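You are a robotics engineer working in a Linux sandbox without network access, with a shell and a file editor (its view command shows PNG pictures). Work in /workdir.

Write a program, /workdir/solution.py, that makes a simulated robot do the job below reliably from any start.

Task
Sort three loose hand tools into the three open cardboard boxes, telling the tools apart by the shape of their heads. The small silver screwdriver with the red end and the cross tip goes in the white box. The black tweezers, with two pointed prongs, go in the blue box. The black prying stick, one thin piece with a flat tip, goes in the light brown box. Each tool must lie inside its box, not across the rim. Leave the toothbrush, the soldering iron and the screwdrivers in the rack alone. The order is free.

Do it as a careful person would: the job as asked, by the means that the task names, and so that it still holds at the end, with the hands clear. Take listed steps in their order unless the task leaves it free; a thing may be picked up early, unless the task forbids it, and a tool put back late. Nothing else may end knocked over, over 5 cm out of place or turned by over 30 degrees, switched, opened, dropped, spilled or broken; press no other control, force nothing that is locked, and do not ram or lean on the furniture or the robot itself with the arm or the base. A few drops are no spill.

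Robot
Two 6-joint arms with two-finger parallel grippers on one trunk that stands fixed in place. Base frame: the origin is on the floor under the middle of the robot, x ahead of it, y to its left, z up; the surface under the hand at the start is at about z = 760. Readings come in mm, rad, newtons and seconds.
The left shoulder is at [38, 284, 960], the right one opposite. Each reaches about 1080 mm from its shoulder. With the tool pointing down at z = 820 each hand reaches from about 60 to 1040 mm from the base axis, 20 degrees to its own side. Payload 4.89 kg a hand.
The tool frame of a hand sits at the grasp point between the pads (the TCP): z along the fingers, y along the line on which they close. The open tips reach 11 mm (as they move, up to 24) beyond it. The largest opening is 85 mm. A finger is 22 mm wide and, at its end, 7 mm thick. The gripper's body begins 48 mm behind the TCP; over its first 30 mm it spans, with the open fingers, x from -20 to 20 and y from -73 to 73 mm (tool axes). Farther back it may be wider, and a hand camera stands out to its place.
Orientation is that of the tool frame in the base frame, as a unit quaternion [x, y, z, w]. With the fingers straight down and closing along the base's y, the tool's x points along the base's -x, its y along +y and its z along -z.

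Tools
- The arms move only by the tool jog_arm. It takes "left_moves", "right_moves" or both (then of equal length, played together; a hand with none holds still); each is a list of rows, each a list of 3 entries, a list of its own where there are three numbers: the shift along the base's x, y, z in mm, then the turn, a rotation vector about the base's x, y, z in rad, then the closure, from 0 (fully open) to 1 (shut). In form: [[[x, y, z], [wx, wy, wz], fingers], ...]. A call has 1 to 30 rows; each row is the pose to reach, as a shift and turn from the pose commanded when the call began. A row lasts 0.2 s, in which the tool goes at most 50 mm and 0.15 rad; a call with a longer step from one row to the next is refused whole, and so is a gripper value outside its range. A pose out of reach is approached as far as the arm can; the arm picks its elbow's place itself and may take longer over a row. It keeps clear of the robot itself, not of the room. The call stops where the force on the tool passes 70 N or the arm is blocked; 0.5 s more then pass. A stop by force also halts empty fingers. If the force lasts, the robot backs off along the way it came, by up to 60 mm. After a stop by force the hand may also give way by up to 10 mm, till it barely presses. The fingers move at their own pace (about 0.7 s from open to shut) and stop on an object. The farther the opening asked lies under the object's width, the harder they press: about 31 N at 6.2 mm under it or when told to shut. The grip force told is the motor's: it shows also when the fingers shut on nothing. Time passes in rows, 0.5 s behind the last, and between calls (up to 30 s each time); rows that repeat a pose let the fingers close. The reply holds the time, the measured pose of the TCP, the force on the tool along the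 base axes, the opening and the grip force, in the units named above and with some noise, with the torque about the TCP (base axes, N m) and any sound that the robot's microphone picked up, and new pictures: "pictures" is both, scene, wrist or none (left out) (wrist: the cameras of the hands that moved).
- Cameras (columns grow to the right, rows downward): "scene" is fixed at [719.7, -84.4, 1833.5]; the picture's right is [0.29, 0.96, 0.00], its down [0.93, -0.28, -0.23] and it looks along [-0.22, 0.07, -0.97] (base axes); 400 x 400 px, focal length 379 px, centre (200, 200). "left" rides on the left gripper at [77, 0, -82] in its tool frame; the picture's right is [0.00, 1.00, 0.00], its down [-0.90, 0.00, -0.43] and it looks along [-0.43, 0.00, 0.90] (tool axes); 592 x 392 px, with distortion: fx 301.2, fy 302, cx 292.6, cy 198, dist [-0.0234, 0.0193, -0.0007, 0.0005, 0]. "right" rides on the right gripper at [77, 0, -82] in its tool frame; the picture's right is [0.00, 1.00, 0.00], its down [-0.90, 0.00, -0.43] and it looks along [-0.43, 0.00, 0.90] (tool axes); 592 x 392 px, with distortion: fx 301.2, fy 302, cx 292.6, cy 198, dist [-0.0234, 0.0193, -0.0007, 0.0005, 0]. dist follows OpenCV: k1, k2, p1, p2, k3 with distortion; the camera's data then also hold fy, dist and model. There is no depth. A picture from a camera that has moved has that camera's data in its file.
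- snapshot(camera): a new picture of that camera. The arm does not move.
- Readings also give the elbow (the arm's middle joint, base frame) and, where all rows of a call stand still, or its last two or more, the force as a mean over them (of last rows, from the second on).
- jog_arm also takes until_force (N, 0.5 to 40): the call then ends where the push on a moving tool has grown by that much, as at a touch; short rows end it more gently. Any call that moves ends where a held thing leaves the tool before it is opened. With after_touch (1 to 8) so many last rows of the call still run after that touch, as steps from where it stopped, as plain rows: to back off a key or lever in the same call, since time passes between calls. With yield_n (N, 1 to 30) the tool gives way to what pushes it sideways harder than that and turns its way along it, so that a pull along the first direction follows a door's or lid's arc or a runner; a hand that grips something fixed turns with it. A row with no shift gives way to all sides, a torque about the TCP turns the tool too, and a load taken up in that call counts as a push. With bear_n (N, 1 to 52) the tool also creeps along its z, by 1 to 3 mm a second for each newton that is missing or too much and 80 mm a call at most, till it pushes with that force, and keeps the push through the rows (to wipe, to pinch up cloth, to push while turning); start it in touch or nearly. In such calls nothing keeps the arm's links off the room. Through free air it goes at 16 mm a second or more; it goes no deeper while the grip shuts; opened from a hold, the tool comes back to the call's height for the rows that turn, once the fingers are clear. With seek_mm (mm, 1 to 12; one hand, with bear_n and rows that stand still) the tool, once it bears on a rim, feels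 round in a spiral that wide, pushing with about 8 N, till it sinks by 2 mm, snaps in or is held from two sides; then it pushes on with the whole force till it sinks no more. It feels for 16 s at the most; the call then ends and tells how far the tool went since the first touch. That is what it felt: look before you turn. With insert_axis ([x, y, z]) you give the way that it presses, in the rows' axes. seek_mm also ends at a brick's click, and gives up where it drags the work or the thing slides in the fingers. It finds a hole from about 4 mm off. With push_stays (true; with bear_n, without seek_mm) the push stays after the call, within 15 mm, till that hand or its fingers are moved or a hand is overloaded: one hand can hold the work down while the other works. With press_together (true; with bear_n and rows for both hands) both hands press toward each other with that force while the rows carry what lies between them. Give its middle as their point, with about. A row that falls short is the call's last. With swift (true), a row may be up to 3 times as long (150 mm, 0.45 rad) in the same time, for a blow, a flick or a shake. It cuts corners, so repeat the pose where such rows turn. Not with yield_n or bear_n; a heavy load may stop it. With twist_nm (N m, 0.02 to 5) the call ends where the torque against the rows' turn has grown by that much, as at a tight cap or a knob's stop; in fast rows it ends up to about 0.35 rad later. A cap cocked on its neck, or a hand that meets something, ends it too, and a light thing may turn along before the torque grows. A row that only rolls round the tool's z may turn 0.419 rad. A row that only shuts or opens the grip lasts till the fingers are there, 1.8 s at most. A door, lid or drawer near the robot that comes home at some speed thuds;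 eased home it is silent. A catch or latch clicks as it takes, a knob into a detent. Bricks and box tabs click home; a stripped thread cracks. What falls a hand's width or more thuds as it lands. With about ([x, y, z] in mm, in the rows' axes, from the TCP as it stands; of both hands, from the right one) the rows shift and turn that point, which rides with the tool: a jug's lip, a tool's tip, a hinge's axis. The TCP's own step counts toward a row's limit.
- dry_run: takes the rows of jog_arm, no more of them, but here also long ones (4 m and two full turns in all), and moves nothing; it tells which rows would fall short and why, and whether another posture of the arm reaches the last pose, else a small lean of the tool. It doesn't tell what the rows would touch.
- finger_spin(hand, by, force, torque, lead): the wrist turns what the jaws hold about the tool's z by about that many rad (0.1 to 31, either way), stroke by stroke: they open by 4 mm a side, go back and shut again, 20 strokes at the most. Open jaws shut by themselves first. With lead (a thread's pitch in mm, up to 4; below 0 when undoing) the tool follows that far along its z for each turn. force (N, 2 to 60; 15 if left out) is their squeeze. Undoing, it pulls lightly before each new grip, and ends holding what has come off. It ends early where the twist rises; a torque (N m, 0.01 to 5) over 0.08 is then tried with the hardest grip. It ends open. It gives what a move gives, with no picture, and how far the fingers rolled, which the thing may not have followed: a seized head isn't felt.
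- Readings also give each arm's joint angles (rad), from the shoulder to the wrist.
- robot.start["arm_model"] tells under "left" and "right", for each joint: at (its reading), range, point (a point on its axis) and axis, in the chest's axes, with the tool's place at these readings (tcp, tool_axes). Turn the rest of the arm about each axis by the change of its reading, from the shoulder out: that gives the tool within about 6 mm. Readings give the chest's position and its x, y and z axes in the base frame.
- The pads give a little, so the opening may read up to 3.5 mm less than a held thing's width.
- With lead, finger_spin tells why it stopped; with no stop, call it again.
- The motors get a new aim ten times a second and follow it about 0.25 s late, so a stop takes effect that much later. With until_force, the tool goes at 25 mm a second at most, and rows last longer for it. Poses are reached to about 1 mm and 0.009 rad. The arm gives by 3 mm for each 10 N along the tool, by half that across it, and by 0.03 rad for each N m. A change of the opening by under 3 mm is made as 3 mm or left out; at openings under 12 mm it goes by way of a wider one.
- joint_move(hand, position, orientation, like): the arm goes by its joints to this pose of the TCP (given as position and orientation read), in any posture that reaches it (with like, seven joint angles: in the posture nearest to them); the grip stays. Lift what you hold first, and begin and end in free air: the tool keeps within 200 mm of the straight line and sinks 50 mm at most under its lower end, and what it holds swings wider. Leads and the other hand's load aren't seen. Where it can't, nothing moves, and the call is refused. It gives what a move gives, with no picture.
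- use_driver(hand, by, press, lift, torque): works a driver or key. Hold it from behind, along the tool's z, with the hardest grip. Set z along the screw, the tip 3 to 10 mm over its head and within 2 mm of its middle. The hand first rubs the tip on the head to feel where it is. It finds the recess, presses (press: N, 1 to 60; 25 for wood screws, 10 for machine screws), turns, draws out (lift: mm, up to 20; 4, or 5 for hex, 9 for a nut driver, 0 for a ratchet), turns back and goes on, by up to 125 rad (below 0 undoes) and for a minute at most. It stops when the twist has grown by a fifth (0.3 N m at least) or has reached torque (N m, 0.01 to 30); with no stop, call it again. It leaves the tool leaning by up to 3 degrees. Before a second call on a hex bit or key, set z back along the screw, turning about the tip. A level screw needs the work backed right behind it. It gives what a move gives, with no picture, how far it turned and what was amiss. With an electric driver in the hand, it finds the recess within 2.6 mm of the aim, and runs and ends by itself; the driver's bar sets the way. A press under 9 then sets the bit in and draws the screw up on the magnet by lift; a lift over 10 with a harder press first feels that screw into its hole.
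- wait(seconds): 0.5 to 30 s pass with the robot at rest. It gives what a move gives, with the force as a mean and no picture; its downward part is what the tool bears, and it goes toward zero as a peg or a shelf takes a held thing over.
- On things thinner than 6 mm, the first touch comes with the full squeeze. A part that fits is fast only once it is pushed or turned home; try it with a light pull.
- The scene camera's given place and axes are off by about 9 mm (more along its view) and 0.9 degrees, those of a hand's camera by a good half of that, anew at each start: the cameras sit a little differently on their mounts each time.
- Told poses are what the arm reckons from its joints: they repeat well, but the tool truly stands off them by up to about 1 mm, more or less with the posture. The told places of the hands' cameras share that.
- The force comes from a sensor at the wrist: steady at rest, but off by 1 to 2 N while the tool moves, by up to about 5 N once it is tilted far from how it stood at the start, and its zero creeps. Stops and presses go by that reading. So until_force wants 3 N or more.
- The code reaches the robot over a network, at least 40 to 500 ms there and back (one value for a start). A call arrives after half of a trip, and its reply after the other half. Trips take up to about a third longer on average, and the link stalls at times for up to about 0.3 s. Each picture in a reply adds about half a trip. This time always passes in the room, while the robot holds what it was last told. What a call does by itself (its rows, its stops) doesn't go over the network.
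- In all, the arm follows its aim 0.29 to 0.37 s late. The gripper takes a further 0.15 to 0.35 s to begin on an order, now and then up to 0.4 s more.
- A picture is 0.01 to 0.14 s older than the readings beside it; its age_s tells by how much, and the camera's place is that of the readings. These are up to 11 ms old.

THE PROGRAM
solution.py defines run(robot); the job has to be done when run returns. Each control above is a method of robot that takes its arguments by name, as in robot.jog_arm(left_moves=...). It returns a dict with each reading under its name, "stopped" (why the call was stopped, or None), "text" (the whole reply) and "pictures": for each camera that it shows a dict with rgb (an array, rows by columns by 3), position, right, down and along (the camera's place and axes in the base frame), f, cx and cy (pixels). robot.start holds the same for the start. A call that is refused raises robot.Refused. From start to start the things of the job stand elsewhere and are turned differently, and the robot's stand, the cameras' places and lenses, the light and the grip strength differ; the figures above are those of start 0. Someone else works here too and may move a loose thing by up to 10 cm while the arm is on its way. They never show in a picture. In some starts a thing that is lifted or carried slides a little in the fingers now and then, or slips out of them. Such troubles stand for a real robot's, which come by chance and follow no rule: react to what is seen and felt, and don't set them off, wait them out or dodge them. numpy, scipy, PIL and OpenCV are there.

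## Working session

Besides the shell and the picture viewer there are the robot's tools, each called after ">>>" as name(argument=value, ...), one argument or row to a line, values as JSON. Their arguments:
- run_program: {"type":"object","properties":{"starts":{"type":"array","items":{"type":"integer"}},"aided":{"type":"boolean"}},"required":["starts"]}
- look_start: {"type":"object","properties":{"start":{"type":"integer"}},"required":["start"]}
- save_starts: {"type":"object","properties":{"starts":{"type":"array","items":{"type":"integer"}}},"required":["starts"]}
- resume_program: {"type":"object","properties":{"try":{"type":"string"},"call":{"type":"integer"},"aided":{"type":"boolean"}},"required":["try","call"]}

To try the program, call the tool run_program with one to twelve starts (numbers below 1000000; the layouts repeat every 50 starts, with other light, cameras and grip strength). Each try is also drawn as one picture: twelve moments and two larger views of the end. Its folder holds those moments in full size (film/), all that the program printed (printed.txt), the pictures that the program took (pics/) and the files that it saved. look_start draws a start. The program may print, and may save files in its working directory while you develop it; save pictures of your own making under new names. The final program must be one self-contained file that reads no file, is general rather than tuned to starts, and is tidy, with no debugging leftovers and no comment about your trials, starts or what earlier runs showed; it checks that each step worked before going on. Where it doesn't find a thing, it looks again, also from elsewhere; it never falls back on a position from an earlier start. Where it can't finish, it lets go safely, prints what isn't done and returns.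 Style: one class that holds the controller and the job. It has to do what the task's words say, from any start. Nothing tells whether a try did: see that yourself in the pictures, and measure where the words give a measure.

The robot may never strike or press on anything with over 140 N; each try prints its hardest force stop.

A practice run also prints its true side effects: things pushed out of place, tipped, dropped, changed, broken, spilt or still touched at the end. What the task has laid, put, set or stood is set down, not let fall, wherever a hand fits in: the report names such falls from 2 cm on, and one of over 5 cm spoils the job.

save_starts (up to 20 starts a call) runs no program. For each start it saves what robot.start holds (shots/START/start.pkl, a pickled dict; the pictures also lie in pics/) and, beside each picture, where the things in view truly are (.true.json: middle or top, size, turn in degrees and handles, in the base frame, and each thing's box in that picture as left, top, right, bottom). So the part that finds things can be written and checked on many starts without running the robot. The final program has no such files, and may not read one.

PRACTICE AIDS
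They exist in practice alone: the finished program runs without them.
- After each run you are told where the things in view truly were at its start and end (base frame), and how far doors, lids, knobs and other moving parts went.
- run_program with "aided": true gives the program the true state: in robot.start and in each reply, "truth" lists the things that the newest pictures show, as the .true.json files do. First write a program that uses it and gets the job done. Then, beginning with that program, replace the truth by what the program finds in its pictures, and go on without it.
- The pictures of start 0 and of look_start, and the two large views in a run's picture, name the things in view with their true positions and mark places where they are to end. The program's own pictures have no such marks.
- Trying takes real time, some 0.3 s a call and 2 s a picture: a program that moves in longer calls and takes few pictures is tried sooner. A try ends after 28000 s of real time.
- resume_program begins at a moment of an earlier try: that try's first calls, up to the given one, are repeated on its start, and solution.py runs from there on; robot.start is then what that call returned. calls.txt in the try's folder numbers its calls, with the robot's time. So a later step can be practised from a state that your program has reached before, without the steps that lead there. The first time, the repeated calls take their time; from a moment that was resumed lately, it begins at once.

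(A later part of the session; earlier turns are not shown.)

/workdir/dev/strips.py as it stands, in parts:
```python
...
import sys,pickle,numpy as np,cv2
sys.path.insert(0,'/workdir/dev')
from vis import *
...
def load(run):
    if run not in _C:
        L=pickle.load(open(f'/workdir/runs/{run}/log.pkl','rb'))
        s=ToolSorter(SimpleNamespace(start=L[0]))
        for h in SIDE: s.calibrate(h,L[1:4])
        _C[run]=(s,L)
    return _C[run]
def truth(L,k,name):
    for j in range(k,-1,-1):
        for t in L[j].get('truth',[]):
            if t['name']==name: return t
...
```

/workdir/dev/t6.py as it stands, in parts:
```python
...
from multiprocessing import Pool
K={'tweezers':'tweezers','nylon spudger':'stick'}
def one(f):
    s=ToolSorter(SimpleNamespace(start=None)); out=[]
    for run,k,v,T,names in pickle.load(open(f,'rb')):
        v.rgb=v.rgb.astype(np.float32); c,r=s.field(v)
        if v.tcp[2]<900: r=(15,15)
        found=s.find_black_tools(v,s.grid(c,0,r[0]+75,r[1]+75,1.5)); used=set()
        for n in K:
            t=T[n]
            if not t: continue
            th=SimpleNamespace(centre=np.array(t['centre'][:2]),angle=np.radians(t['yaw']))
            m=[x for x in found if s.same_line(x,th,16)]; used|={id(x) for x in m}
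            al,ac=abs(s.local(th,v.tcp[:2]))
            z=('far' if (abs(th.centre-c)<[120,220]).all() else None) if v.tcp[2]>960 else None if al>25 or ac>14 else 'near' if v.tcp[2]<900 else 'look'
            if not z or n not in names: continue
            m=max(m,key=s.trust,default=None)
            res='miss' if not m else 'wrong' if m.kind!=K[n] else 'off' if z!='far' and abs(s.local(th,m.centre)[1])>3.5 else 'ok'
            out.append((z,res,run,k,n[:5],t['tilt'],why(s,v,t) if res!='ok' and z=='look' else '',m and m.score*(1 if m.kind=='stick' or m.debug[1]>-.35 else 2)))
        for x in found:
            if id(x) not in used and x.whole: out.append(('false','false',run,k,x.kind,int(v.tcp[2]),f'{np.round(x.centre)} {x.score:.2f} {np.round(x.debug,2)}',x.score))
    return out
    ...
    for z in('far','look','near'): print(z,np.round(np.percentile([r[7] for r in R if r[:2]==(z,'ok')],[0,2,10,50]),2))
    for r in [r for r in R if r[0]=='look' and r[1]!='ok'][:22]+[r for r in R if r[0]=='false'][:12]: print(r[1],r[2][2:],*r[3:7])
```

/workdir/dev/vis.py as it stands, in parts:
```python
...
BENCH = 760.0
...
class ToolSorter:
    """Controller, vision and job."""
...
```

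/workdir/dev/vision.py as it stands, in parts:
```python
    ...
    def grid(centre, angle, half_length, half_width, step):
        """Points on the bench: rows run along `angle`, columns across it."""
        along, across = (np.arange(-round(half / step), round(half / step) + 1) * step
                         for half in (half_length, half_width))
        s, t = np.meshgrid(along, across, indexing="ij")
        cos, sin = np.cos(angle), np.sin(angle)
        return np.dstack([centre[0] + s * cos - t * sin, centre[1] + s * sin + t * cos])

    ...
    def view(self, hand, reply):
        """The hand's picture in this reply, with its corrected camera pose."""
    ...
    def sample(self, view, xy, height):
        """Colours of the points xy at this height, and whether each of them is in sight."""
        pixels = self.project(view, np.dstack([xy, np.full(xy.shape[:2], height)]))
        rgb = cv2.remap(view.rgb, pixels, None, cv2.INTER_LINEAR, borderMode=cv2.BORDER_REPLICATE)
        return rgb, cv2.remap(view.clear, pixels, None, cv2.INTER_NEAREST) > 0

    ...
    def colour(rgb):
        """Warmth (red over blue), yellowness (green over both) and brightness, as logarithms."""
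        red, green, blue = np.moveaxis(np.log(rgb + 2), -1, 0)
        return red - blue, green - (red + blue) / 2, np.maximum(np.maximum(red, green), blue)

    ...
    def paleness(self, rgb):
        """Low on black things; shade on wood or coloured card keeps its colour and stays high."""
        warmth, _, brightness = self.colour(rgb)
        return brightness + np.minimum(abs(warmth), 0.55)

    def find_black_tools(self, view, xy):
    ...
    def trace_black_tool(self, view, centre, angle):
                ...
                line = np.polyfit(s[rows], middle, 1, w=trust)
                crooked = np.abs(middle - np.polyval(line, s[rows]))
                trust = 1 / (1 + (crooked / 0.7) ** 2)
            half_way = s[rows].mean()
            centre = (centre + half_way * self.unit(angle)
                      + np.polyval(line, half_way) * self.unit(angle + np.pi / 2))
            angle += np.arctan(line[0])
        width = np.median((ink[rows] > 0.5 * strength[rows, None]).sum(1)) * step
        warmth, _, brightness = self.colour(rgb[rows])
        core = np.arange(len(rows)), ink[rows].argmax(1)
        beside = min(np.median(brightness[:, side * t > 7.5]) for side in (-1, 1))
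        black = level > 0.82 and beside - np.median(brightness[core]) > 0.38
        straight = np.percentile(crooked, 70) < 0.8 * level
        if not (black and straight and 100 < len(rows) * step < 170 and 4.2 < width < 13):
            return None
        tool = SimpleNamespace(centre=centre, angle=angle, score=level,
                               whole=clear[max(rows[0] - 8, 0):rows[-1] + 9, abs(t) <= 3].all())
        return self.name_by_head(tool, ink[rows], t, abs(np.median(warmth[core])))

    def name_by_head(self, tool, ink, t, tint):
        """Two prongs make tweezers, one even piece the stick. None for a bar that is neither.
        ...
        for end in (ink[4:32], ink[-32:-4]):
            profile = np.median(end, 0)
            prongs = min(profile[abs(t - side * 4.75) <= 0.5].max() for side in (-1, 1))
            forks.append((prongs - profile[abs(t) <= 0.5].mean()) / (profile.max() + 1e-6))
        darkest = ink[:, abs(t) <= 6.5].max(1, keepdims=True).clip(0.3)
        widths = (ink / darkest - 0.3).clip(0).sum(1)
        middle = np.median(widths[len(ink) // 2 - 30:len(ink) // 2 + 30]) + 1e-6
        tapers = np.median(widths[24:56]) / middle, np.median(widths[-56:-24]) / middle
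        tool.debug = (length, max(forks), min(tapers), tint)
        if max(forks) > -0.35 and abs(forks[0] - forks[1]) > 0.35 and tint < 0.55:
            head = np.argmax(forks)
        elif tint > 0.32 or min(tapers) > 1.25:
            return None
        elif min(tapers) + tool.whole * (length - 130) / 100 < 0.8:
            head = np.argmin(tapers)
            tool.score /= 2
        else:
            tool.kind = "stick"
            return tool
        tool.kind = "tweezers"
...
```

```bash
cd /workdir && dev/build.sh dbg && cat dev/build.sh && time python3 dev/t6.py
```

```text
998 solution.py
#!/bin/bash
# build.sh [dbg [extra.py]]
cd /workdir; cat dev/head.py dev/motion.py dev/vision.py dev/job.py > dev/vis.py
if [ -z "$1" ]; then grep -v '\.debug = ' dev/vis.py > solution.py; else cat dev/vis.py dev/dbg.py $2 > solution.py; fi
python3 -m py_compile solution.py && wc -l solution.py
[(('false', 'false'), 3), (('far', 'miss'), 26), (('far', 'ok'), 194), (('far', 'wrong'), 5), (('look', 'miss'), 17), (('look', 'off'), 5), (('look', 'ok'), 248), (('look', 'wrong'), 13), (('near', 'miss'), 3), (('near', 'off'), 1), (('near', 'ok'), 82), (('near', 'wrong'), 7)]
far [0.83 0.94 1.09 1.33]
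look [0.72 0.97 1.13 1.55]
near [0.91 1.01 1.09 1.41]
off 6_start10 55 tweez 0 -> tweezers level 1.84 len 105.5 width 7.0 crooked 0.11 dark 1.15 forks [-0.89  0.44] tapers [0.57 1.39] tint 0.12
off 6_start17 48 tweez 0 -> tweezers level 1.90 len 113.5 width 7.0 crooked 0.23 dark 1.31 forks [-0.95  0.68] tapers [0.55 0.82] tint 0.09
off 6_start19 19 tweez 0 -> tweezers level 1.63 len 119.5 width 7.0 crooked 0.14 dark 0.92 forks [-0.79  0.3 ] tapers [0.79 1.65] tint 0.25
off 7_start0 39 tweez 0 -> tweezers level 1.70 len 124.5 width 8.0 crooked 0.42 dark 1.62 forks [-0.88 -0.11] tapers [0.7  0.54] tint 0.47
miss 8_start2 39 tweez 180 -> None level 2.05 len 121.5 width 7.5 crooked 1.05 dark 2.06 forks [-0.72 -0.4 ] tapers [0.64 0.8 ] tint 1.28
miss 8_start2 54 tweez 180 -> None level 2.31 len 120.0 width 8.5 crooked 0.56 dark 2.24 forks [-0.82  0.14] tapers [0.62 0.91] tint 1.14
miss 8_start2 83 tweez 180 -> None level 2.27 len 122.5 width 7.0 crooked 0.84 dark 2.19 forks [-0.75  0.08] tapers [0.63 0.88] tint 1.05
wrong 9_start12 145 nylon 0 -> tweezers level 1.62 len 128.0 width 9.5 crooked 0.42 dark 1.15 forks [-0.95 -0.41] tapers [0.8  1.01] tint 0.02
wrong 9_start12 152 nylon 0 -> tweezers level 1.62 len 131.0 width 9.5 crooked 0.43 dark 1.10 forks [-0.98 -0.39] tapers [0.79 0.97] tint 0.03
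miss 9_start5 170 tweez 169 -> None level 0.95 len 129.5 width 6.5 crooked 0.91 dark 0.80
miss 9_start5 207 tweez 169 -> None level 0.95 len 130.0 width 6.5 crooked 0.85 dark 0.85
miss 9_start5 209 tweez 169 -> None level 0.94 len 133.5 width 6.5 crooked 1.00 dark 0.82
wrong 9_start5 285 tweez 101 -> stick level 0.89 len 133.0 width 7.0 crooked 0.30 dark 0.80 forks [-0.72 -0.84] tapers [0.91 0.92] tint 0.16
wrong 9_start5 288 tweez 101 -> stick level 0.89 len 133.5 width 7.0 crooked 0.27 dark 0.77 forks [-0.78 -0.85] tapers [0.94 0.91] tint 0.15
wrong 9_start5 290 tweez 101 -> stick level 0.89 len 133.5 width 6.5 crooked 0.25 dark 0.74 forks [-0.75 -0.89] tapers [0.85 0.89] tint 0.14
wrong 9_start5 292 tweez 101 -> stick level 0.91 len 131.5 width 7.0 crooked 0.33 dark 0.78 forks [-0.74 -0.83] tapers [0.9  0.88] tint 0.14
wrong 9_start5 300 tweez 91 -> stick level 0.87 len 132.0 width 6.5 crooked 0.39 dark 0.58 forks [-0.83 -0.88] tapers [1.02 0.86] tint 0.11
miss 9_start5 317 tweez 90 -> None level 0.57 len 121.5 width 4.5 crooked 0.34 dark 0.06
miss 9_start5 319 tweez 90 -> None level 0.54 len 119.5 width 4.5 crooked 1.23 dark 0.13
miss 9_start5 327 tweez 90 -> None level 0.54 len 123.0 width 5.0 crooked 1.45 dark 0.17
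miss 9_start5 330 tweez 90 -> None level 0.54 len 123.0 width 5.0 crooked 1.47 dark 0.15
miss 9_start5 394 tweez 0 -> None level 2.52 len 150.0 width 4.0 crooked 0.83 dark 1.96
false 7_start0 108 tweezers 1080 [819. -75.] 0.49 [ 1.01e+02 -8.80e-01  5.20e-01  1.00e-02]
false 7_start0 116 stick 1080 [617.  53.] 1.31 [120.5   -0.7    0.92   0.17]
false 9_start8 127 tweezers 1080 [836. -31.] 0.51 [ 1.34e+02 -8.70e-01  6.00e-01  1.00e-02]
real	1m28.104s
user	2m36.399s
sys	0m4.482s
```

```bash
cd /workdir && python3 dev/strips.py /tmp/s.png 008_start2:t:39,54 009_start12:s:145 009_start5:t:170,285,300,317,394 && python3 - <<'E'
import pickle
R=pickle.load(open('/tmp/t6.pkl','rb'))
for r in [r for r in R if r[0]=='look' and r[1]!='ok'][22:]: print(r[1],r[2][2:],*r[3:7])
E
```

```text
miss 9_start5 404 tweez 0 -> None level 2.47 len 157.0 width 4.0 crooked 1.65 dark 1.84
miss 9_start5 415 tweez 90 -> None level 1.67 len 86.5
miss 9_start7 18 tweez 90 -> None level 2.36 len 171.0 width 6.0 crooked 0.54 dark 1.74
off 9_start7 65 tweez 180 -> tweezers level 1.25 len 122.5 width 6.0 crooked 0.58 dark 1.57 forks [-0.9  0.6] tapers [0.6  0.76] tint 0.31
wrong 9_start7 200 tweez 90 -> stick level 1.04 len 149.0 width 6.0 crooked 0.48 dark 0.74 forks [-0.93 -0.94] tapers [0.62 0.67] tint 0.10
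wrong 9_start7 202 tweez 90 -> stick level 1.12 len 149.0 width 6.0 crooked 0.30 dark 0.72 forks [-0.94 -0.97] tapers [0.74 0.73] tint 0.11
wrong 9_start7 204 tweez 90 -> stick level 0.98 len 149.5 width 6.0 crooked 0.46 dark 0.77 forks [-0.96 -0.9 ] tapers [0.76 0.84] tint 0.11
wrong 9_start8 16 nylon 0 -> tweezers level 1.49 len 135.5 width 7.0 crooked 0.26 dark 0.96 forks [-0.82 -1.  ] tapers [0.86 0.7 ] tint 0.00
wrong 9_start8 20 nylon 0 -> tweezers level 1.52 len 134.5 width 7.0 crooked 0.25 dark 0.97 forks [-0.85 -0.99] tapers [0.82 0.66] tint 0.01
miss 9_start8 227 tweez 172 -> tweezers level 0.86 len 117.5 width 5.0 crooked 0.26 dark 0.43 forks [-0.97  0.  ] tapers [0.66 0.63] tint 0.15
miss 9_start8 253 tweez 172 -> None level 1.24 len 96.5 width 6.5 crooked 0.19 dark 0.92
miss 9_start8 272 tweez 172 -> tweezers level 0.99 len 123.0 width 5.0 crooked 0.48 dark 0.77 forks [-0.96  0.06] tapers [0.57 0.17] tint 0.25
wrong 9_start8 292 nylon 90 -> tweezers level 1.48 len 104.0 width 4.5 crooked 0.08 dark 0.92 forks [-0.89 -0.88] tapers [0.97 1.05] tint 0.01
```

View /tmp/s.png

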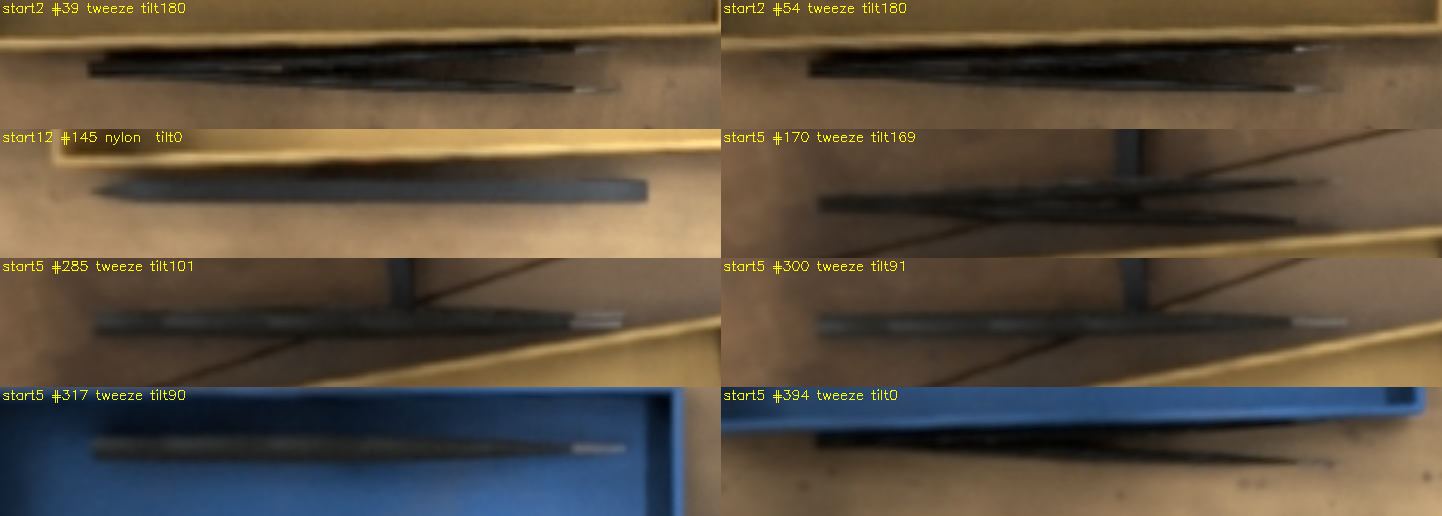

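```bash
cd /workdir && cp dev/vision.py /tmp/vision_a.py && python3 - <<'E'
import re,glob,json
p='dev/vision.py'; s=open(p).read()
s=s.replace('''        warmth, _, brightness = self.colour(rgb)
        return brightness + np.minimum(abs(warmth), 0.55)
''','''        return self.colour(rgb)[2] + np.minimum(self.tint(rgb), 0.85)

    @staticmethod
    def tint(rgb):
        """How far a colour is from grey; the offset keeps it steady on very dark pixels."""
        return abs(np.log((rgb[..., 0] + 12) / (rgb[..., 2] + 12))) * 1.15
''')
s=s.replace('''        warmth, _, brightness = self.colour(rgb[rows])
        core = np.arange(len(rows)), ink[rows].argmax(1)
        beside = min(np.median(brightness[:, side * t > 7.5]) for side in (-1, 1))
        black = level > 0.82 and beside - np.median(brightness[core]) > 0.38
''','''        brightness = self.colour(rgb[rows])[2]
        core = np.arange(len(rows)), ink[rows].argmax(1)
        beside = min(np.median(brightness[:, side * t > 7.5]) for side in (-1, 1))
        black = level > 0.82 and np.median(brightness[core]) < max(beside - 0.38, 4.1)
''')
s=s.replace("100 < len(rows) * step < 170 and 4.2 < width < 13","100 < len(rows) * step < 175 and 3.8 < width < 13")
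s=s.replace("abs(np.median(warmth[core])))","np.median(self.tint(rgb[rows])[core]))")
open(p,'w').write(s)
import collections
c=collections.Counter()
for f in glob.glob('shots/*/pics/*scene*.true.json'):
    d=json.load(open(f)); d=d if isinstance(d,list) else d.get('things',d)
    for t in d:
        if t['name'] in('tweezers','nylon spudger'): c[(t['name'],t.get('tilt'))]+=1
print(c)
E
dev/build.sh dbg && python3 dev/t6.py
```

```text
Counter({('tweezers', 0): 30, ('nylon spudger', 0): 30})
1002 solution.py
[(('false', 'false'), 12), (('far', 'miss'), 22), (('far', 'ok'), 197), (('far', 'wrong'), 6), (('look', 'miss'), 7), (('look', 'off'), 6), (('look', 'ok'), 260), (('look', 'wrong'), 10), (('near', 'miss'), 2), (('near', 'ok'), 88), (('near', 'wrong'), 3)]
far [0.9  0.98 1.12 1.38]
look [0.65 0.99 1.14 1.7 ]
near [0.92 1.01 1.11 1.55]
off 6_start10 55 tweez 0 -> tweezers level 2.14 len 110.5 width 7.5 crooked 0.08 dark 1.13 forks [-0.84  0.57] tapers [0.56 1.13] tint 0.10
off 6_start17 48 tweez 0 -> tweezers level 2.13 len 113.5 width 7.5 crooked 0.15 dark 1.31 forks [-0.96  0.69] tapers [0.54 0.84] tint 0.09
off 6_start19 19 tweez 0 -> tweezers level 1.71 len 119.5 width 6.5 crooked 0.16 dark 0.91 forks [-0.78  0.25] tapers [0.88 1.84] tint 0.20
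wrong 7_start0 106 tweez 90 -> stick level 1.74 len 131.5 width 6.5 crooked 0.11 dark 0.96 forks [-0.85 -0.96] tapers [0.88 0.85] tint 0.05
miss 9_start5 170 tweez 169 -> None level 0.99 len 129.5 width 6.5 crooked 0.94 dark 0.83
miss 9_start5 209 tweez 169 -> None level 0.96 len 133.5 width 6.5 crooked 0.92 dark 0.82
wrong 9_start5 285 tweez 101 -> stick level 0.89 len 133.5 width 7.0 crooked 0.32 dark 0.81 forks [-0.72 -0.84] tapers [0.93 0.92] tint 0.16
wrong 9_start5 288 tweez 101 -> stick level 0.91 len 133.0 width 7.0 crooked 0.28 dark 0.79 forks [-0.78 -0.85] tapers [0.95 0.92] tint 0.16
wrong 9_start5 290 tweez 101 -> stick level 0.89 len 133.5 width 6.5 crooked 0.25 dark 0.76 forks [-0.74 -0.89] tapers [0.83 0.87] tint 0.14
wrong 9_start5 292 tweez 101 -> stick level 0.92 len 132.5 width 7.0 crooked 0.34 dark 0.78 forks [-0.74 -0.82] tapers [0.92 0.87] tint 0.15
wrong 9_start5 300 tweez 91 -> stick level 0.86 len 132.5 width 6.5 crooked 0.39 dark 0.59 forks [-0.83 -0.86] tapers [1.01 0.86] tint 0.10
miss 9_start5 330 tweez 90 -> None level 0.80 len 128.0 width 6.5 crooked 0.60 dark 0.14
off 9_start5 404 tweez 0 -> tweezers level 2.52 len 161.5 width 4.0 crooked 1.74 dark 1.87 forks [-0.43 -0.52] tapers [0.52 0.26] tint 0.07
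off 9_start5 415 tweez 90 -> None level 0.32 len 171.5
miss 9_start7 18 tweez 90 -> tweezers level 2.42 len 174.5 width 6.0 crooked 0.54 dark 1.75 forks [-0.89 -0.78] tapers [0.97 0.32] tint 0.08
off 9_start7 65 tweez 180 -> tweezers level 1.26 len 122.5 width 5.5 crooked 0.63 dark 1.59 forks [-0.89  0.42] tapers [0.64 0.72] tint 0.27
wrong 9_start7 258 tweez 90 -> stick level 1.11 len 123.5 width 6.5 crooked 0.29 dark 0.92 forks [-0.6  -0.95] tapers [1.25 0.87] tint 0.14
wrong 9_start8 62 nylon 0 -> tweezers level 1.58 len 131.5 width 7.0 crooked 0.30 dark 0.88 forks [-0.76 -0.84] tapers [0.77 1.02] tint 0.02
wrong 9_start8 102 nylon 90 -> tweezers level 1.23 len 153.0 width 5.0 crooked 0.47 dark 0.74 forks [-0.88 -0.94] tapers [1.2  0.49] tint 0.02
miss 9_start8 227 tweez 172 -> tweezers level 1.03 len 118.5 width 5.5 crooked 0.23 dark 0.44 forks [-0.98  0.21] tapers [0.61 0.63] tint 0.14
miss 9_start8 253 tweez 172 -> None level 1.41 len 97.0 width 7.0 crooked 0.17 dark 0.93
miss 9_start8 272 tweez 172 -> tweezers level 1.14 len 123.5 width 5.5 crooked 0.47 dark 0.79 forks [-0.96  0.19] tapers [0.59 0.19] tint 0.23
false 4_start9 1 stick 1080 [ 633. -225.] 0.91 [169.5   -0.9    0.83   0.28]
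false 4_start9 2 tweezers 1000 [832. 466.] 0.42 [ 1.265e+02 -9.300e-01  7.400e-01  4.000e-02]
false 4_start9 3 stick 1000 [ 633. -225.] 0.97 [164.    -0.84   0.87   0.31]
false 6_start17 17 tweezers 935 [ 726. -147.] 1.58 [ 1.68e+02 -3.10e-01  4.90e-01  4.00e-02]
false 7_start0 116 stick 1080 [617.  52.] 1.48 [122.    -0.64   0.91   0.17]
false 7_start0 121 tweezers 1080 [ 970. -639.] 0.74 [ 1.295e+02 -8.500e-01  6.600e-01  7.000e-02]
false 7_start9 144 stick 934 [ 633. -221.] 1.07 [162.    -0.66   0.95   0.29]
false 8_start3 2 tweezers 1000 [ 855. -132.] 0.63 [ 1.085e+02 -7.900e-01  3.500e-01  2.000e-02]
false 8_start3 5 stick 934 [830. 512.] 0.97 [ 1.285e+02 -9.700e-01  8.400e-01  2.000e-02]
false 8_start9 76 stick 934 [ 632. -224.] 1.08 [161.    -0.73   1.04   0.31]
false 9_start5 5 tweezers 934 [780. 516.] 0.47 [125.5   -0.94   0.52   0.14]
false 9_start8 127 tweezers 1080 [835. -31.] 0.52 [ 1.34e+02 -8.70e-01  6.20e-01  2.00e-02]
```

```bash
cd /workdir && cat > dev/fal.py <<'E'
"""fal.py out.png : crops round the false detections of the last t6"""
import sys,pickle,re
sys.path.insert(0,'/workdir/dev')
from strips import *
R=[r for r in pickle.load(open('/tmp/t6.pkl','rb')) if r[0]=='false']
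s=ToolSorter(SimpleNamespace(start=None)); ims=[]
for r in R[:18]:
    v=[x for x in pickle.load(open(f'/workdir/dev/ds/{r[2]}.pkl','rb')) if x[1]==r[3]]
    c=np.array([float(x) for x in re.findall(r'-?\d+\.',r[6].split(']')[0])])
    v=min(v,key=lambda x:np.linalg.norm(x[2].tcp[:2]-c))[2]; v.rgb=v.rgb.astype(np.float32)
    rgb,_=s.sample(v,s.grid(c,np.pi,110,110,0.9),BENCH+4)
    im=np.clip(rgb*1.3,0,255).astype(np.uint8)[...,::-1].copy()
    cv2.putText(im,f'{r[2][2:]} #{r[3]} {r[4][:2]}',(2,12),0,0.45,(0,255,255),1); cv2.circle(im,(122,122),3,(0,0,255),1); ims.append(im)
while len(ims)%6: ims.append(ims[0]*0)
cv2.imwrite(sys.argv[1],np.vstack([np.hstack(ims[i:i+6]) for i in range(0,len(ims),6)]))
E
python3 dev/fal.py /tmp/f.png
```

```text
(no output)
```

View /tmp/f.png

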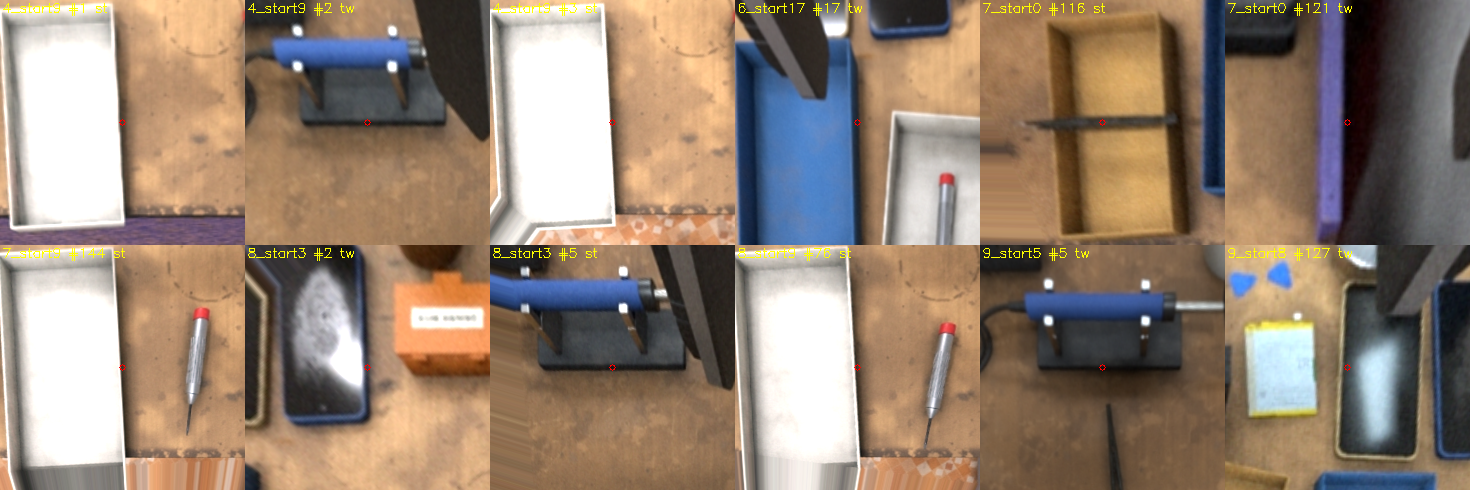

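```bash
cd /workdir && python3 - <<'E'
p='dev/vision.py'; s=open(p).read()
s=s.replace('''        brightness = self.colour(rgb[rows])[2]
        core = np.arange(len(rows)), ink[rows].argmax(1)
        beside = min(np.median(brightness[:, side * t > 7.5]) for side in (-1, 1))
        black = level > 0.82 and np.median(brightness[core]) < max(beside - 0.38, 4.1)
''','''        brightness, tint = self.colour(rgb[rows])[2], self.tint(rgb[rows])
        core = np.arange(len(rows)), ink[rows].argmax(1)
        beside, tint_beside = (min(np.median(values[:, side * t > 7.5]) for side in (-1, 1))
                               for values in (brightness, tint))
        black = (level > 0.82 and beside - np.median(brightness[core]) > 0.38
                 or level > 0.7 and tint_beside > 0.9)
''')
s=s.replace("100 < len(rows) * step < 175 and 3.8 < width < 13","100 < len(rows) * step < 162 and 3.8 < width < 13")
s=s.replace("np.median(self.tint(rgb[rows])[core]))","np.median(tint[core]))")
s=s.replace("elif tint > 0.32 or","elif tint > 0.27 or")
s=s.replace("straight = np.percentile(crooked, 70) < 0.8 * level","straight = np.percentile(crooked, 70) < 0.9 * level")
open(p,'w').write(s)
E
dev/build.sh dbg && python3 dev/t6.py
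```

```text
1004 solution.py
[(('false', 'false'), 7), (('far', 'miss'), 24), (('far', 'ok'), 195), (('far', 'wrong'), 6), (('look', 'miss'), 9), (('look', 'off'), 6), (('look', 'ok'), 258), (('look', 'wrong'), 10), (('near', 'miss'), 4), (('near', 'ok'), 87), (('near', 'wrong'), 2)]
far [0.9  1.   1.12 1.38]
look [0.65 1.   1.15 1.7 ]
near [0.92 1.01 1.11 1.55]
off 6_start10 55 tweez 0 -> tweezers level 2.14 len 110.5 width 7.5 crooked 0.08 dark 1.13 forks [-0.84  0.57] tapers [0.56 1.13] tint 0.10
off 6_start17 48 tweez 0 -> tweezers level 2.13 len 113.5 width 7.5 crooked 0.15 dark 1.31 forks [-0.96  0.69] tapers [0.54 0.84] tint 0.09
off 6_start19 19 tweez 0 -> tweezers level 1.71 len 119.5 width 6.5 crooked 0.16 dark 0.91 forks [-0.78  0.25] tapers [0.88 1.84] tint 0.20
wrong 7_start0 106 tweez 90 -> stick level 1.74 len 131.5 width 6.5 crooked 0.11 dark 0.96 forks [-0.85 -0.96] tapers [0.88 0.85] tint 0.05
miss 9_start5 170 tweez 169 -> None level 0.99 len 129.5 width 6.5 crooked 0.94 dark 0.83
miss 9_start5 209 tweez 169 -> None level 0.96 len 133.5 width 6.5 crooked 0.92 dark 0.82
wrong 9_start5 285 tweez 101 -> stick level 0.89 len 133.5 width 7.0 crooked 0.32 dark 0.81 forks [-0.72 -0.84] tapers [0.93 0.92] tint 0.16
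wrong 9_start5 288 tweez 101 -> stick level 0.91 len 133.0 width 7.0 crooked 0.28 dark 0.79 forks [-0.78 -0.85] tapers [0.95 0.92] tint 0.16
wrong 9_start5 290 tweez 101 -> stick level 0.89 len 133.5 width 6.5 crooked 0.25 dark 0.76 forks [-0.74 -0.89] tapers [0.83 0.87] tint 0.14
wrong 9_start5 292 tweez 101 -> stick level 0.92 len 132.5 width 7.0 crooked 0.34 dark 0.78 forks [-0.74 -0.82] tapers [0.92 0.87] tint 0.15
wrong 9_start5 300 tweez 91 -> stick level 0.86 len 132.5 width 6.5 crooked 0.39 dark 0.59 forks [-0.83 -0.86] tapers [1.01 0.86] tint 0.10
miss 9_start5 317 tweez 90 -> None level 0.83 len 128.0 width 6.0 crooked 0.39 dark 0.21
miss 9_start5 330 tweez 90 -> None level 0.80 len 128.0 width 6.5 crooked 0.60 dark 0.14
off 9_start5 404 tweez 0 -> tweezers level 2.52 len 161.5 width 4.0 crooked 1.74 dark 1.87 forks [-0.43 -0.52] tapers [0.52 0.26] tint 0.07
off 9_start5 415 tweez 90 -> None level 0.32 len 171.5
miss 9_start7 18 tweez 90 -> None level 2.42 len 174.5 width 6.0 crooked 0.54 dark 1.75
miss 9_start7 25 tweez 90 -> None level 2.37 len 171.5 width 6.0 crooked 0.55 dark 1.70
off 9_start7 65 tweez 180 -> tweezers level 1.26 len 122.5 width 5.5 crooked 0.63 dark 1.59 forks [-0.89  0.42] tapers [0.64 0.72] tint 0.27
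wrong 9_start7 258 tweez 90 -> stick level 1.11 len 123.5 width 6.5 crooked 0.29 dark 0.92 forks [-0.6  -0.95] tapers [1.25 0.87] tint 0.14
wrong 9_start8 62 nylon 0 -> tweezers level 1.58 len 131.5 width 7.0 crooked 0.30 dark 0.88 forks [-0.76 -0.84] tapers [0.77 1.02] tint 0.02
wrong 9_start8 102 nylon 90 -> tweezers level 1.23 len 153.0 width 5.0 crooked 0.47 dark 0.74 forks [-0.88 -0.94] tapers [1.2  0.49] tint 0.02
miss 9_start8 227 tweez 172 -> tweezers level 1.03 len 118.5 width 5.5 crooked 0.23 dark 0.44 forks [-0.98  0.21] tapers [0.61 0.63] tint 0.14
false 4_start9 2 tweezers 1000 [832. 466.] 0.42 [ 1.265e+02 -9.300e-01  7.400e-01  4.000e-02]
false 7_start0 116 stick 1080 [617.  52.] 1.48 [122.    -0.64   0.91   0.17]
false 7_start0 121 tweezers 1080 [ 970. -639.] 0.74 [ 1.295e+02 -8.500e-01  6.600e-01  7.000e-02]
false 8_start3 2 tweezers 1000 [ 855. -132.] 0.63 [ 1.085e+02 -7.900e-01  3.500e-01  2.000e-02]
false 8_start3 5 stick 934 [830. 512.] 0.97 [ 1.285e+02 -9.700e-01  8.400e-01  2.000e-02]
false 9_start5 5 tweezers 934 [780. 516.] 0.47 [125.5   -0.94   0.52   0.14]
false 9_start8 127 tweezers 1080 [835. -31.] 0.52 [ 1.34e+02 -8.70e-01  6.20e-01  2.00e-02]
```

```bash
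cd /workdir && python3 - <<'E'
p='dev/vision.py'; s=open(p).read()
s=s.replace('''        return self.name_by_head(tool, ink[rows], t, np.median(tint[core]))''','''        tool.debug = np.median(ground[rows]), beside, tint_beside
        return self.name_by_head(tool, ink[rows], t, np.median(tint[core]))''')
s=s.replace("tool.debug = (length, max(forks), min(tapers), tint)","tool.debug = (length, max(forks), min(tapers), tint, *tool.debug)")
open(p,'w').write(s)
p='dev/t6.py'; s=open(p).read()
s=s.replace("m.debug[1]>-.35 else 2)))","m.debug[1]>-.35 else 2),m and m.debug))")
s=s.replace("for r in [r for r in R if r[0]=='look' and r[1]!='ok'][:22]+","print(np.round(np.percentile([r[8] for r in R if r[1]=='ok'],[0,1,3,10,50,90,99,100],axis=0),2))\n    for r in ")
s=s.replace("{np.round(x.debug,2)}","{np.round(x.debug,2).tolist()}")
open(p,'w').write(s)
E
dev/build.sh dbg && python3 dev/t6.py; python3 - <<'E'
import sys
sys.path.insert(0,'/workdir/dev')
from strips import *
s,L=load('009_start5')
for k in (317,330):
    v=s.view('left' if 'left' in L[k]['pictures'] else 'right',L[k]); t=truth(L,k,'tweezers')
    rgb,_=s.sample(v,s.grid(t['centre'],np.radians(t['yaw']),50,12,1.5),BENCH+4)
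    print(np.round(np.median(rgb,0)).astype(int).tolist()); print(np.round(np.median(s.tint(rgb),0),2))
E
```

```text
1005 solution.py
[(('false', 'false'), 7), (('far', 'miss'), 24), (('far', 'ok'), 195), (('far', 'wrong'), 6), (('look', 'miss'), 9), (('look', 'off'), 6), (('look', 'ok'), 258), (('look', 'wrong'), 10), (('near', 'miss'), 4), (('near', 'ok'), 87), (('near', 'wrong'), 2)]
far [0.9  1.   1.12 1.38]
look [0.65 1.   1.15 1.7 ]
near [0.92 1.01 1.11 1.55]
[[ 1.0050e+02 -9.9000e-01  1.7000e-01  1.0000e-02  4.3400e+00  3.7400e+00
   1.2000e-01]
 [ 1.0550e+02 -9.6000e-01  3.9000e-01  1.0000e-02  4.4700e+00  3.9900e+00
   4.4000e-01]
 [ 1.1108e+02 -9.3000e-01  4.8000e-01  1.0000e-02  4.5600e+00  4.0800e+00
   4.6000e-01]
 [ 1.1500e+02 -8.5000e-01  5.4000e-01  1.0000e-02  4.7200e+00  4.1900e+00
   4.9000e-01]
 [ 1.2900e+02 -6.9000e-01  7.5000e-01  9.0000e-02  5.0700e+00  4.4900e+00
   5.5000e-01]
 [ 1.3755e+02  6.7000e-01  1.0200e+00  2.4000e-01  5.5000e+00  4.8000e+00
   8.4000e-01]
 [ 1.5130e+02  9.7000e-01  1.1200e+00  3.7000e-01  5.6700e+00  4.9800e+00
   8.9000e-01]
 [ 1.5900e+02  9.9000e-01  1.6200e+00  4.1000e-01  5.7500e+00  5.0600e+00
   9.2000e-01]]
false 4_start9 2 tweezers 1000 [832. 466.] 0.42 [126.5, -0.93, 0.74, 0.04, 4.25, 4.17, 0.09]
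false 7_start0 116 stick 1080 [617.  52.] 1.48 [122.0, -0.64, 0.91, 0.17, 5.59, 4.8, 0.73]
false 7_start0 121 tweezers 1080 [ 970. -639.] 0.74 [129.5, -0.85, 0.66, 0.07, 3.85, 3.05, 0.46]
false 8_start3 2 tweezers 1000 [ 855. -132.] 0.63 [108.5, -0.79, 0.35, 0.02, 4.95, 4.85, 0.05]
false 8_start3 5 stick 934 [830. 512.] 0.97 [128.5, -0.97, 0.84, 0.02, 4.13, 4.04, 0.08]
false 9_start5 5 tweezers 934 [780. 516.] 0.47 [125.5, -0.94, 0.52, 0.14, 3.8, 3.74, 0.07]
false 9_start8 127 tweezers 1080 [835. -31.] 0.52 [134.0, -0.87, 0.62, 0.02, 4.4, 4.24, 0.16]
[[10, 19, 33], [11, 21, 33], [11, 21, 33], [11, 22, 34], [12, 21, 33], [18, 24, 31], [30, 34, 37], [34, 37, 38], [31, 33, 32], [25, 28, 31], [27, 39, 53], [31, 49, 73], [32, 54, 82], [35, 59, 90], [38, 65, 97], [40, 69, 103], [42, 71, 108]]
[0.83 0.8  0.79 0.78 0.73 0.5  0.15 0.03 0.02 0.2  0.61 0.82 0.86 0.87
 0.89 0.9  0.92]
[[8, 19, 31], [10, 20, 32], [11, 20, 33], [11, 21, 34], [11, 20, 31], [17, 23, 30], [31, 35, 37], [35, 38, 39], [32, 34, 33], [26, 29, 32], [27, 37, 50], [29, 45, 67], [32, 52, 79], [35, 58, 88], [38, 63, 95], [39, 67, 102], [42, 71, 107]]
[0.84 0.78 0.78 0.76 0.72 0.44 0.12 0.03 0.02 0.18 0.58 0.8  0.85 0.86
 0.88 0.9  0.91]
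```

```bash
cd /workdir && python3 - <<'E'
p='dev/vision.py'; s=open(p).read()
s=s.replace('''        black = (level > 0.82 and beside - np.median(brightness[core]) > 0.38
                 or level > 0.7 and tint_beside > 0.9)
''','''        black = (level > 0.82 and beside - np.median(brightness[core]) > 0.38
                 or level > 0.7 and tint_beside > 0.72)
        on_black = tint_beside < 0.3 and beside < 4.4
''')
s=s.replace("if not (black and straight and 100 <","if on_black or not (black and straight and 100 <")
s=s.replace('''        tool.debug = (length, max(forks), min(tapers), tint, *tool.debug)
        if max(forks) > -0.35 and abs(forks[0] - forks[1]) > 0.35 and tint < 0.55:
''','''        tool.debug = (length, max(forks), min(tapers), tint, *tool.debug)
        tool.forked = max(forks) > -0.35 and abs(forks[0] - forks[1]) > 0.35
        if tool.forked and tint < 0.55:
''')
open(p,'w').write(s)
E
dev/build.sh dbg && python3 dev/t6.py; sed -n 1,40p dev/t3.py
```

```text
1007 solution.py
[(('false', 'false'), 3), (('far', 'miss'), 23), (('far', 'ok'), 196), (('far', 'wrong'), 6), (('look', 'miss'), 7), (('look', 'off'), 6), (('look', 'ok'), 260), (('look', 'wrong'), 10), (('near', 'miss'), 3), (('near', 'ok'), 87), (('near', 'wrong'), 3)]
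far [0.9  0.98 1.12 1.38]
look [0.65 0.95 1.14 1.69]
near [0.92 1.01 1.11 1.55]
[[ 1.0050e+02 -9.9000e-01  1.7000e-01  1.0000e-02  4.3400e+00  3.7000e+00
   1.2000e-01]
 [ 1.0550e+02 -9.6000e-01  3.9000e-01  1.0000e-02  4.4500e+00  3.9700e+00
   4.4000e-01]
 [ 1.1113e+02 -9.3000e-01  4.9000e-01  1.0000e-02  4.5500e+00  4.0600e+00
   4.6000e-01]
 [ 1.1500e+02 -8.5000e-01  5.4000e-01  1.0000e-02  4.7100e+00  4.1900e+00
   4.9000e-01]
 [ 1.2900e+02 -6.9000e-01  7.4000e-01  9.0000e-02  5.0700e+00  4.4900e+00
   5.5000e-01]
 [ 1.3750e+02  6.7000e-01  1.0200e+00  2.4000e-01  5.4900e+00  4.8000e+00
   8.4000e-01]
 [ 1.5129e+02  9.7000e-01  1.1200e+00  3.7000e-01  5.6700e+00  4.9800e+00
   8.9000e-01]
 [ 1.5900e+02  9.9000e-01  1.6200e+00  4.1000e-01  5.7500e+00  5.0600e+00
   9.2000e-01]]
false 7_start0 116 stick 1080 [617.  52.] 1.48 [122.0, -0.64, 0.91, 0.17, 5.59, 4.8, 0.73]
false 7_start0 121 tweezers 1080 [ 970. -639.] 0.74 [129.5, -0.85, 0.66, 0.07, 3.85, 3.05, 0.46]
false 8_start3 2 tweezers 1000 [ 855. -132.] 0.63 [108.5, -0.79, 0.35, 0.02, 4.95, 4.85, 0.05]
import sys,glob,os,collections
sys.path.insert(0,'/workdir/dev')
from strips import *
from multiprocessing import Pool
def one(run):
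    s,L=load(run); out=[]; seen=set()
    for k,l in enumerate(L):
        if k==0 or not l.get('pictures') or 'truth' not in l: continue
        for h in l['pictures']:
            if h=='scene' or l[h+'_gripper_width']<28: continue
            v=s.view(h,l); key=(h,tuple(np.round(v.tcp/10)),round(s.heading(h),1),str([t['centre'] for t in l['truth'] if t['name'] in('tweezers','nylon spudger')]))
            if key in seen: continue
            seen.add(key)
            for t in s.find_tools(v,*s.field(v)):
                if t.kind=='screwdriver' or not t.whole: continue
                m=None
                for n in('tweezers','nylon spudger'):
                    tr=truth(L,k,n)
                    if tr and np.linalg.norm(np.array(tr['centre'][:2])-t.centre)<35: m=tr
                cls='false' if not m else m['name'][:5]+('_side' if abs(m['tilt'])>45 else '')+('_up' if m['centre'][2]>772 else '')
                z='far' if v.tcp[2]>960 else 'near' if v.tcp[2]<900 else 'look' if abs(s.local(t,v.tcp[:2])[1])<12 else 'off'
                out.append((cls,z,run,k,t.kind,t.score,*t.debug))
    return out
if __name__=='__main__':
    runs=[os.path.basename(r) for a in sys.argv[1:] for r in sorted(glob.glob('/workdir/runs/'+a)) if os.path.exists(r+'/log.pkl')]
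    R=sum(Pool(os.cpu_count()).map(one,runs),[]); pickle.dump(R,open('/tmp/t3.pkl','wb'))
    G=collections.defaultdict(list)
    for r in R: G[r[:2]].append(r)
    for g in sorted(G):
        a=np.array([r[6:9] for r in G[g]]); p=lambda c:' '.join(f'{x:.2f}' if c else f'{x:.0f}' for x in np.percentile(a[:,c],[0,10,50,90,100]))
        print(g,len(a),dict(collections.Counter(r[4] for r in G[g])),'| len',p(0),'| fork',p(1),'| taper',p(2))
```

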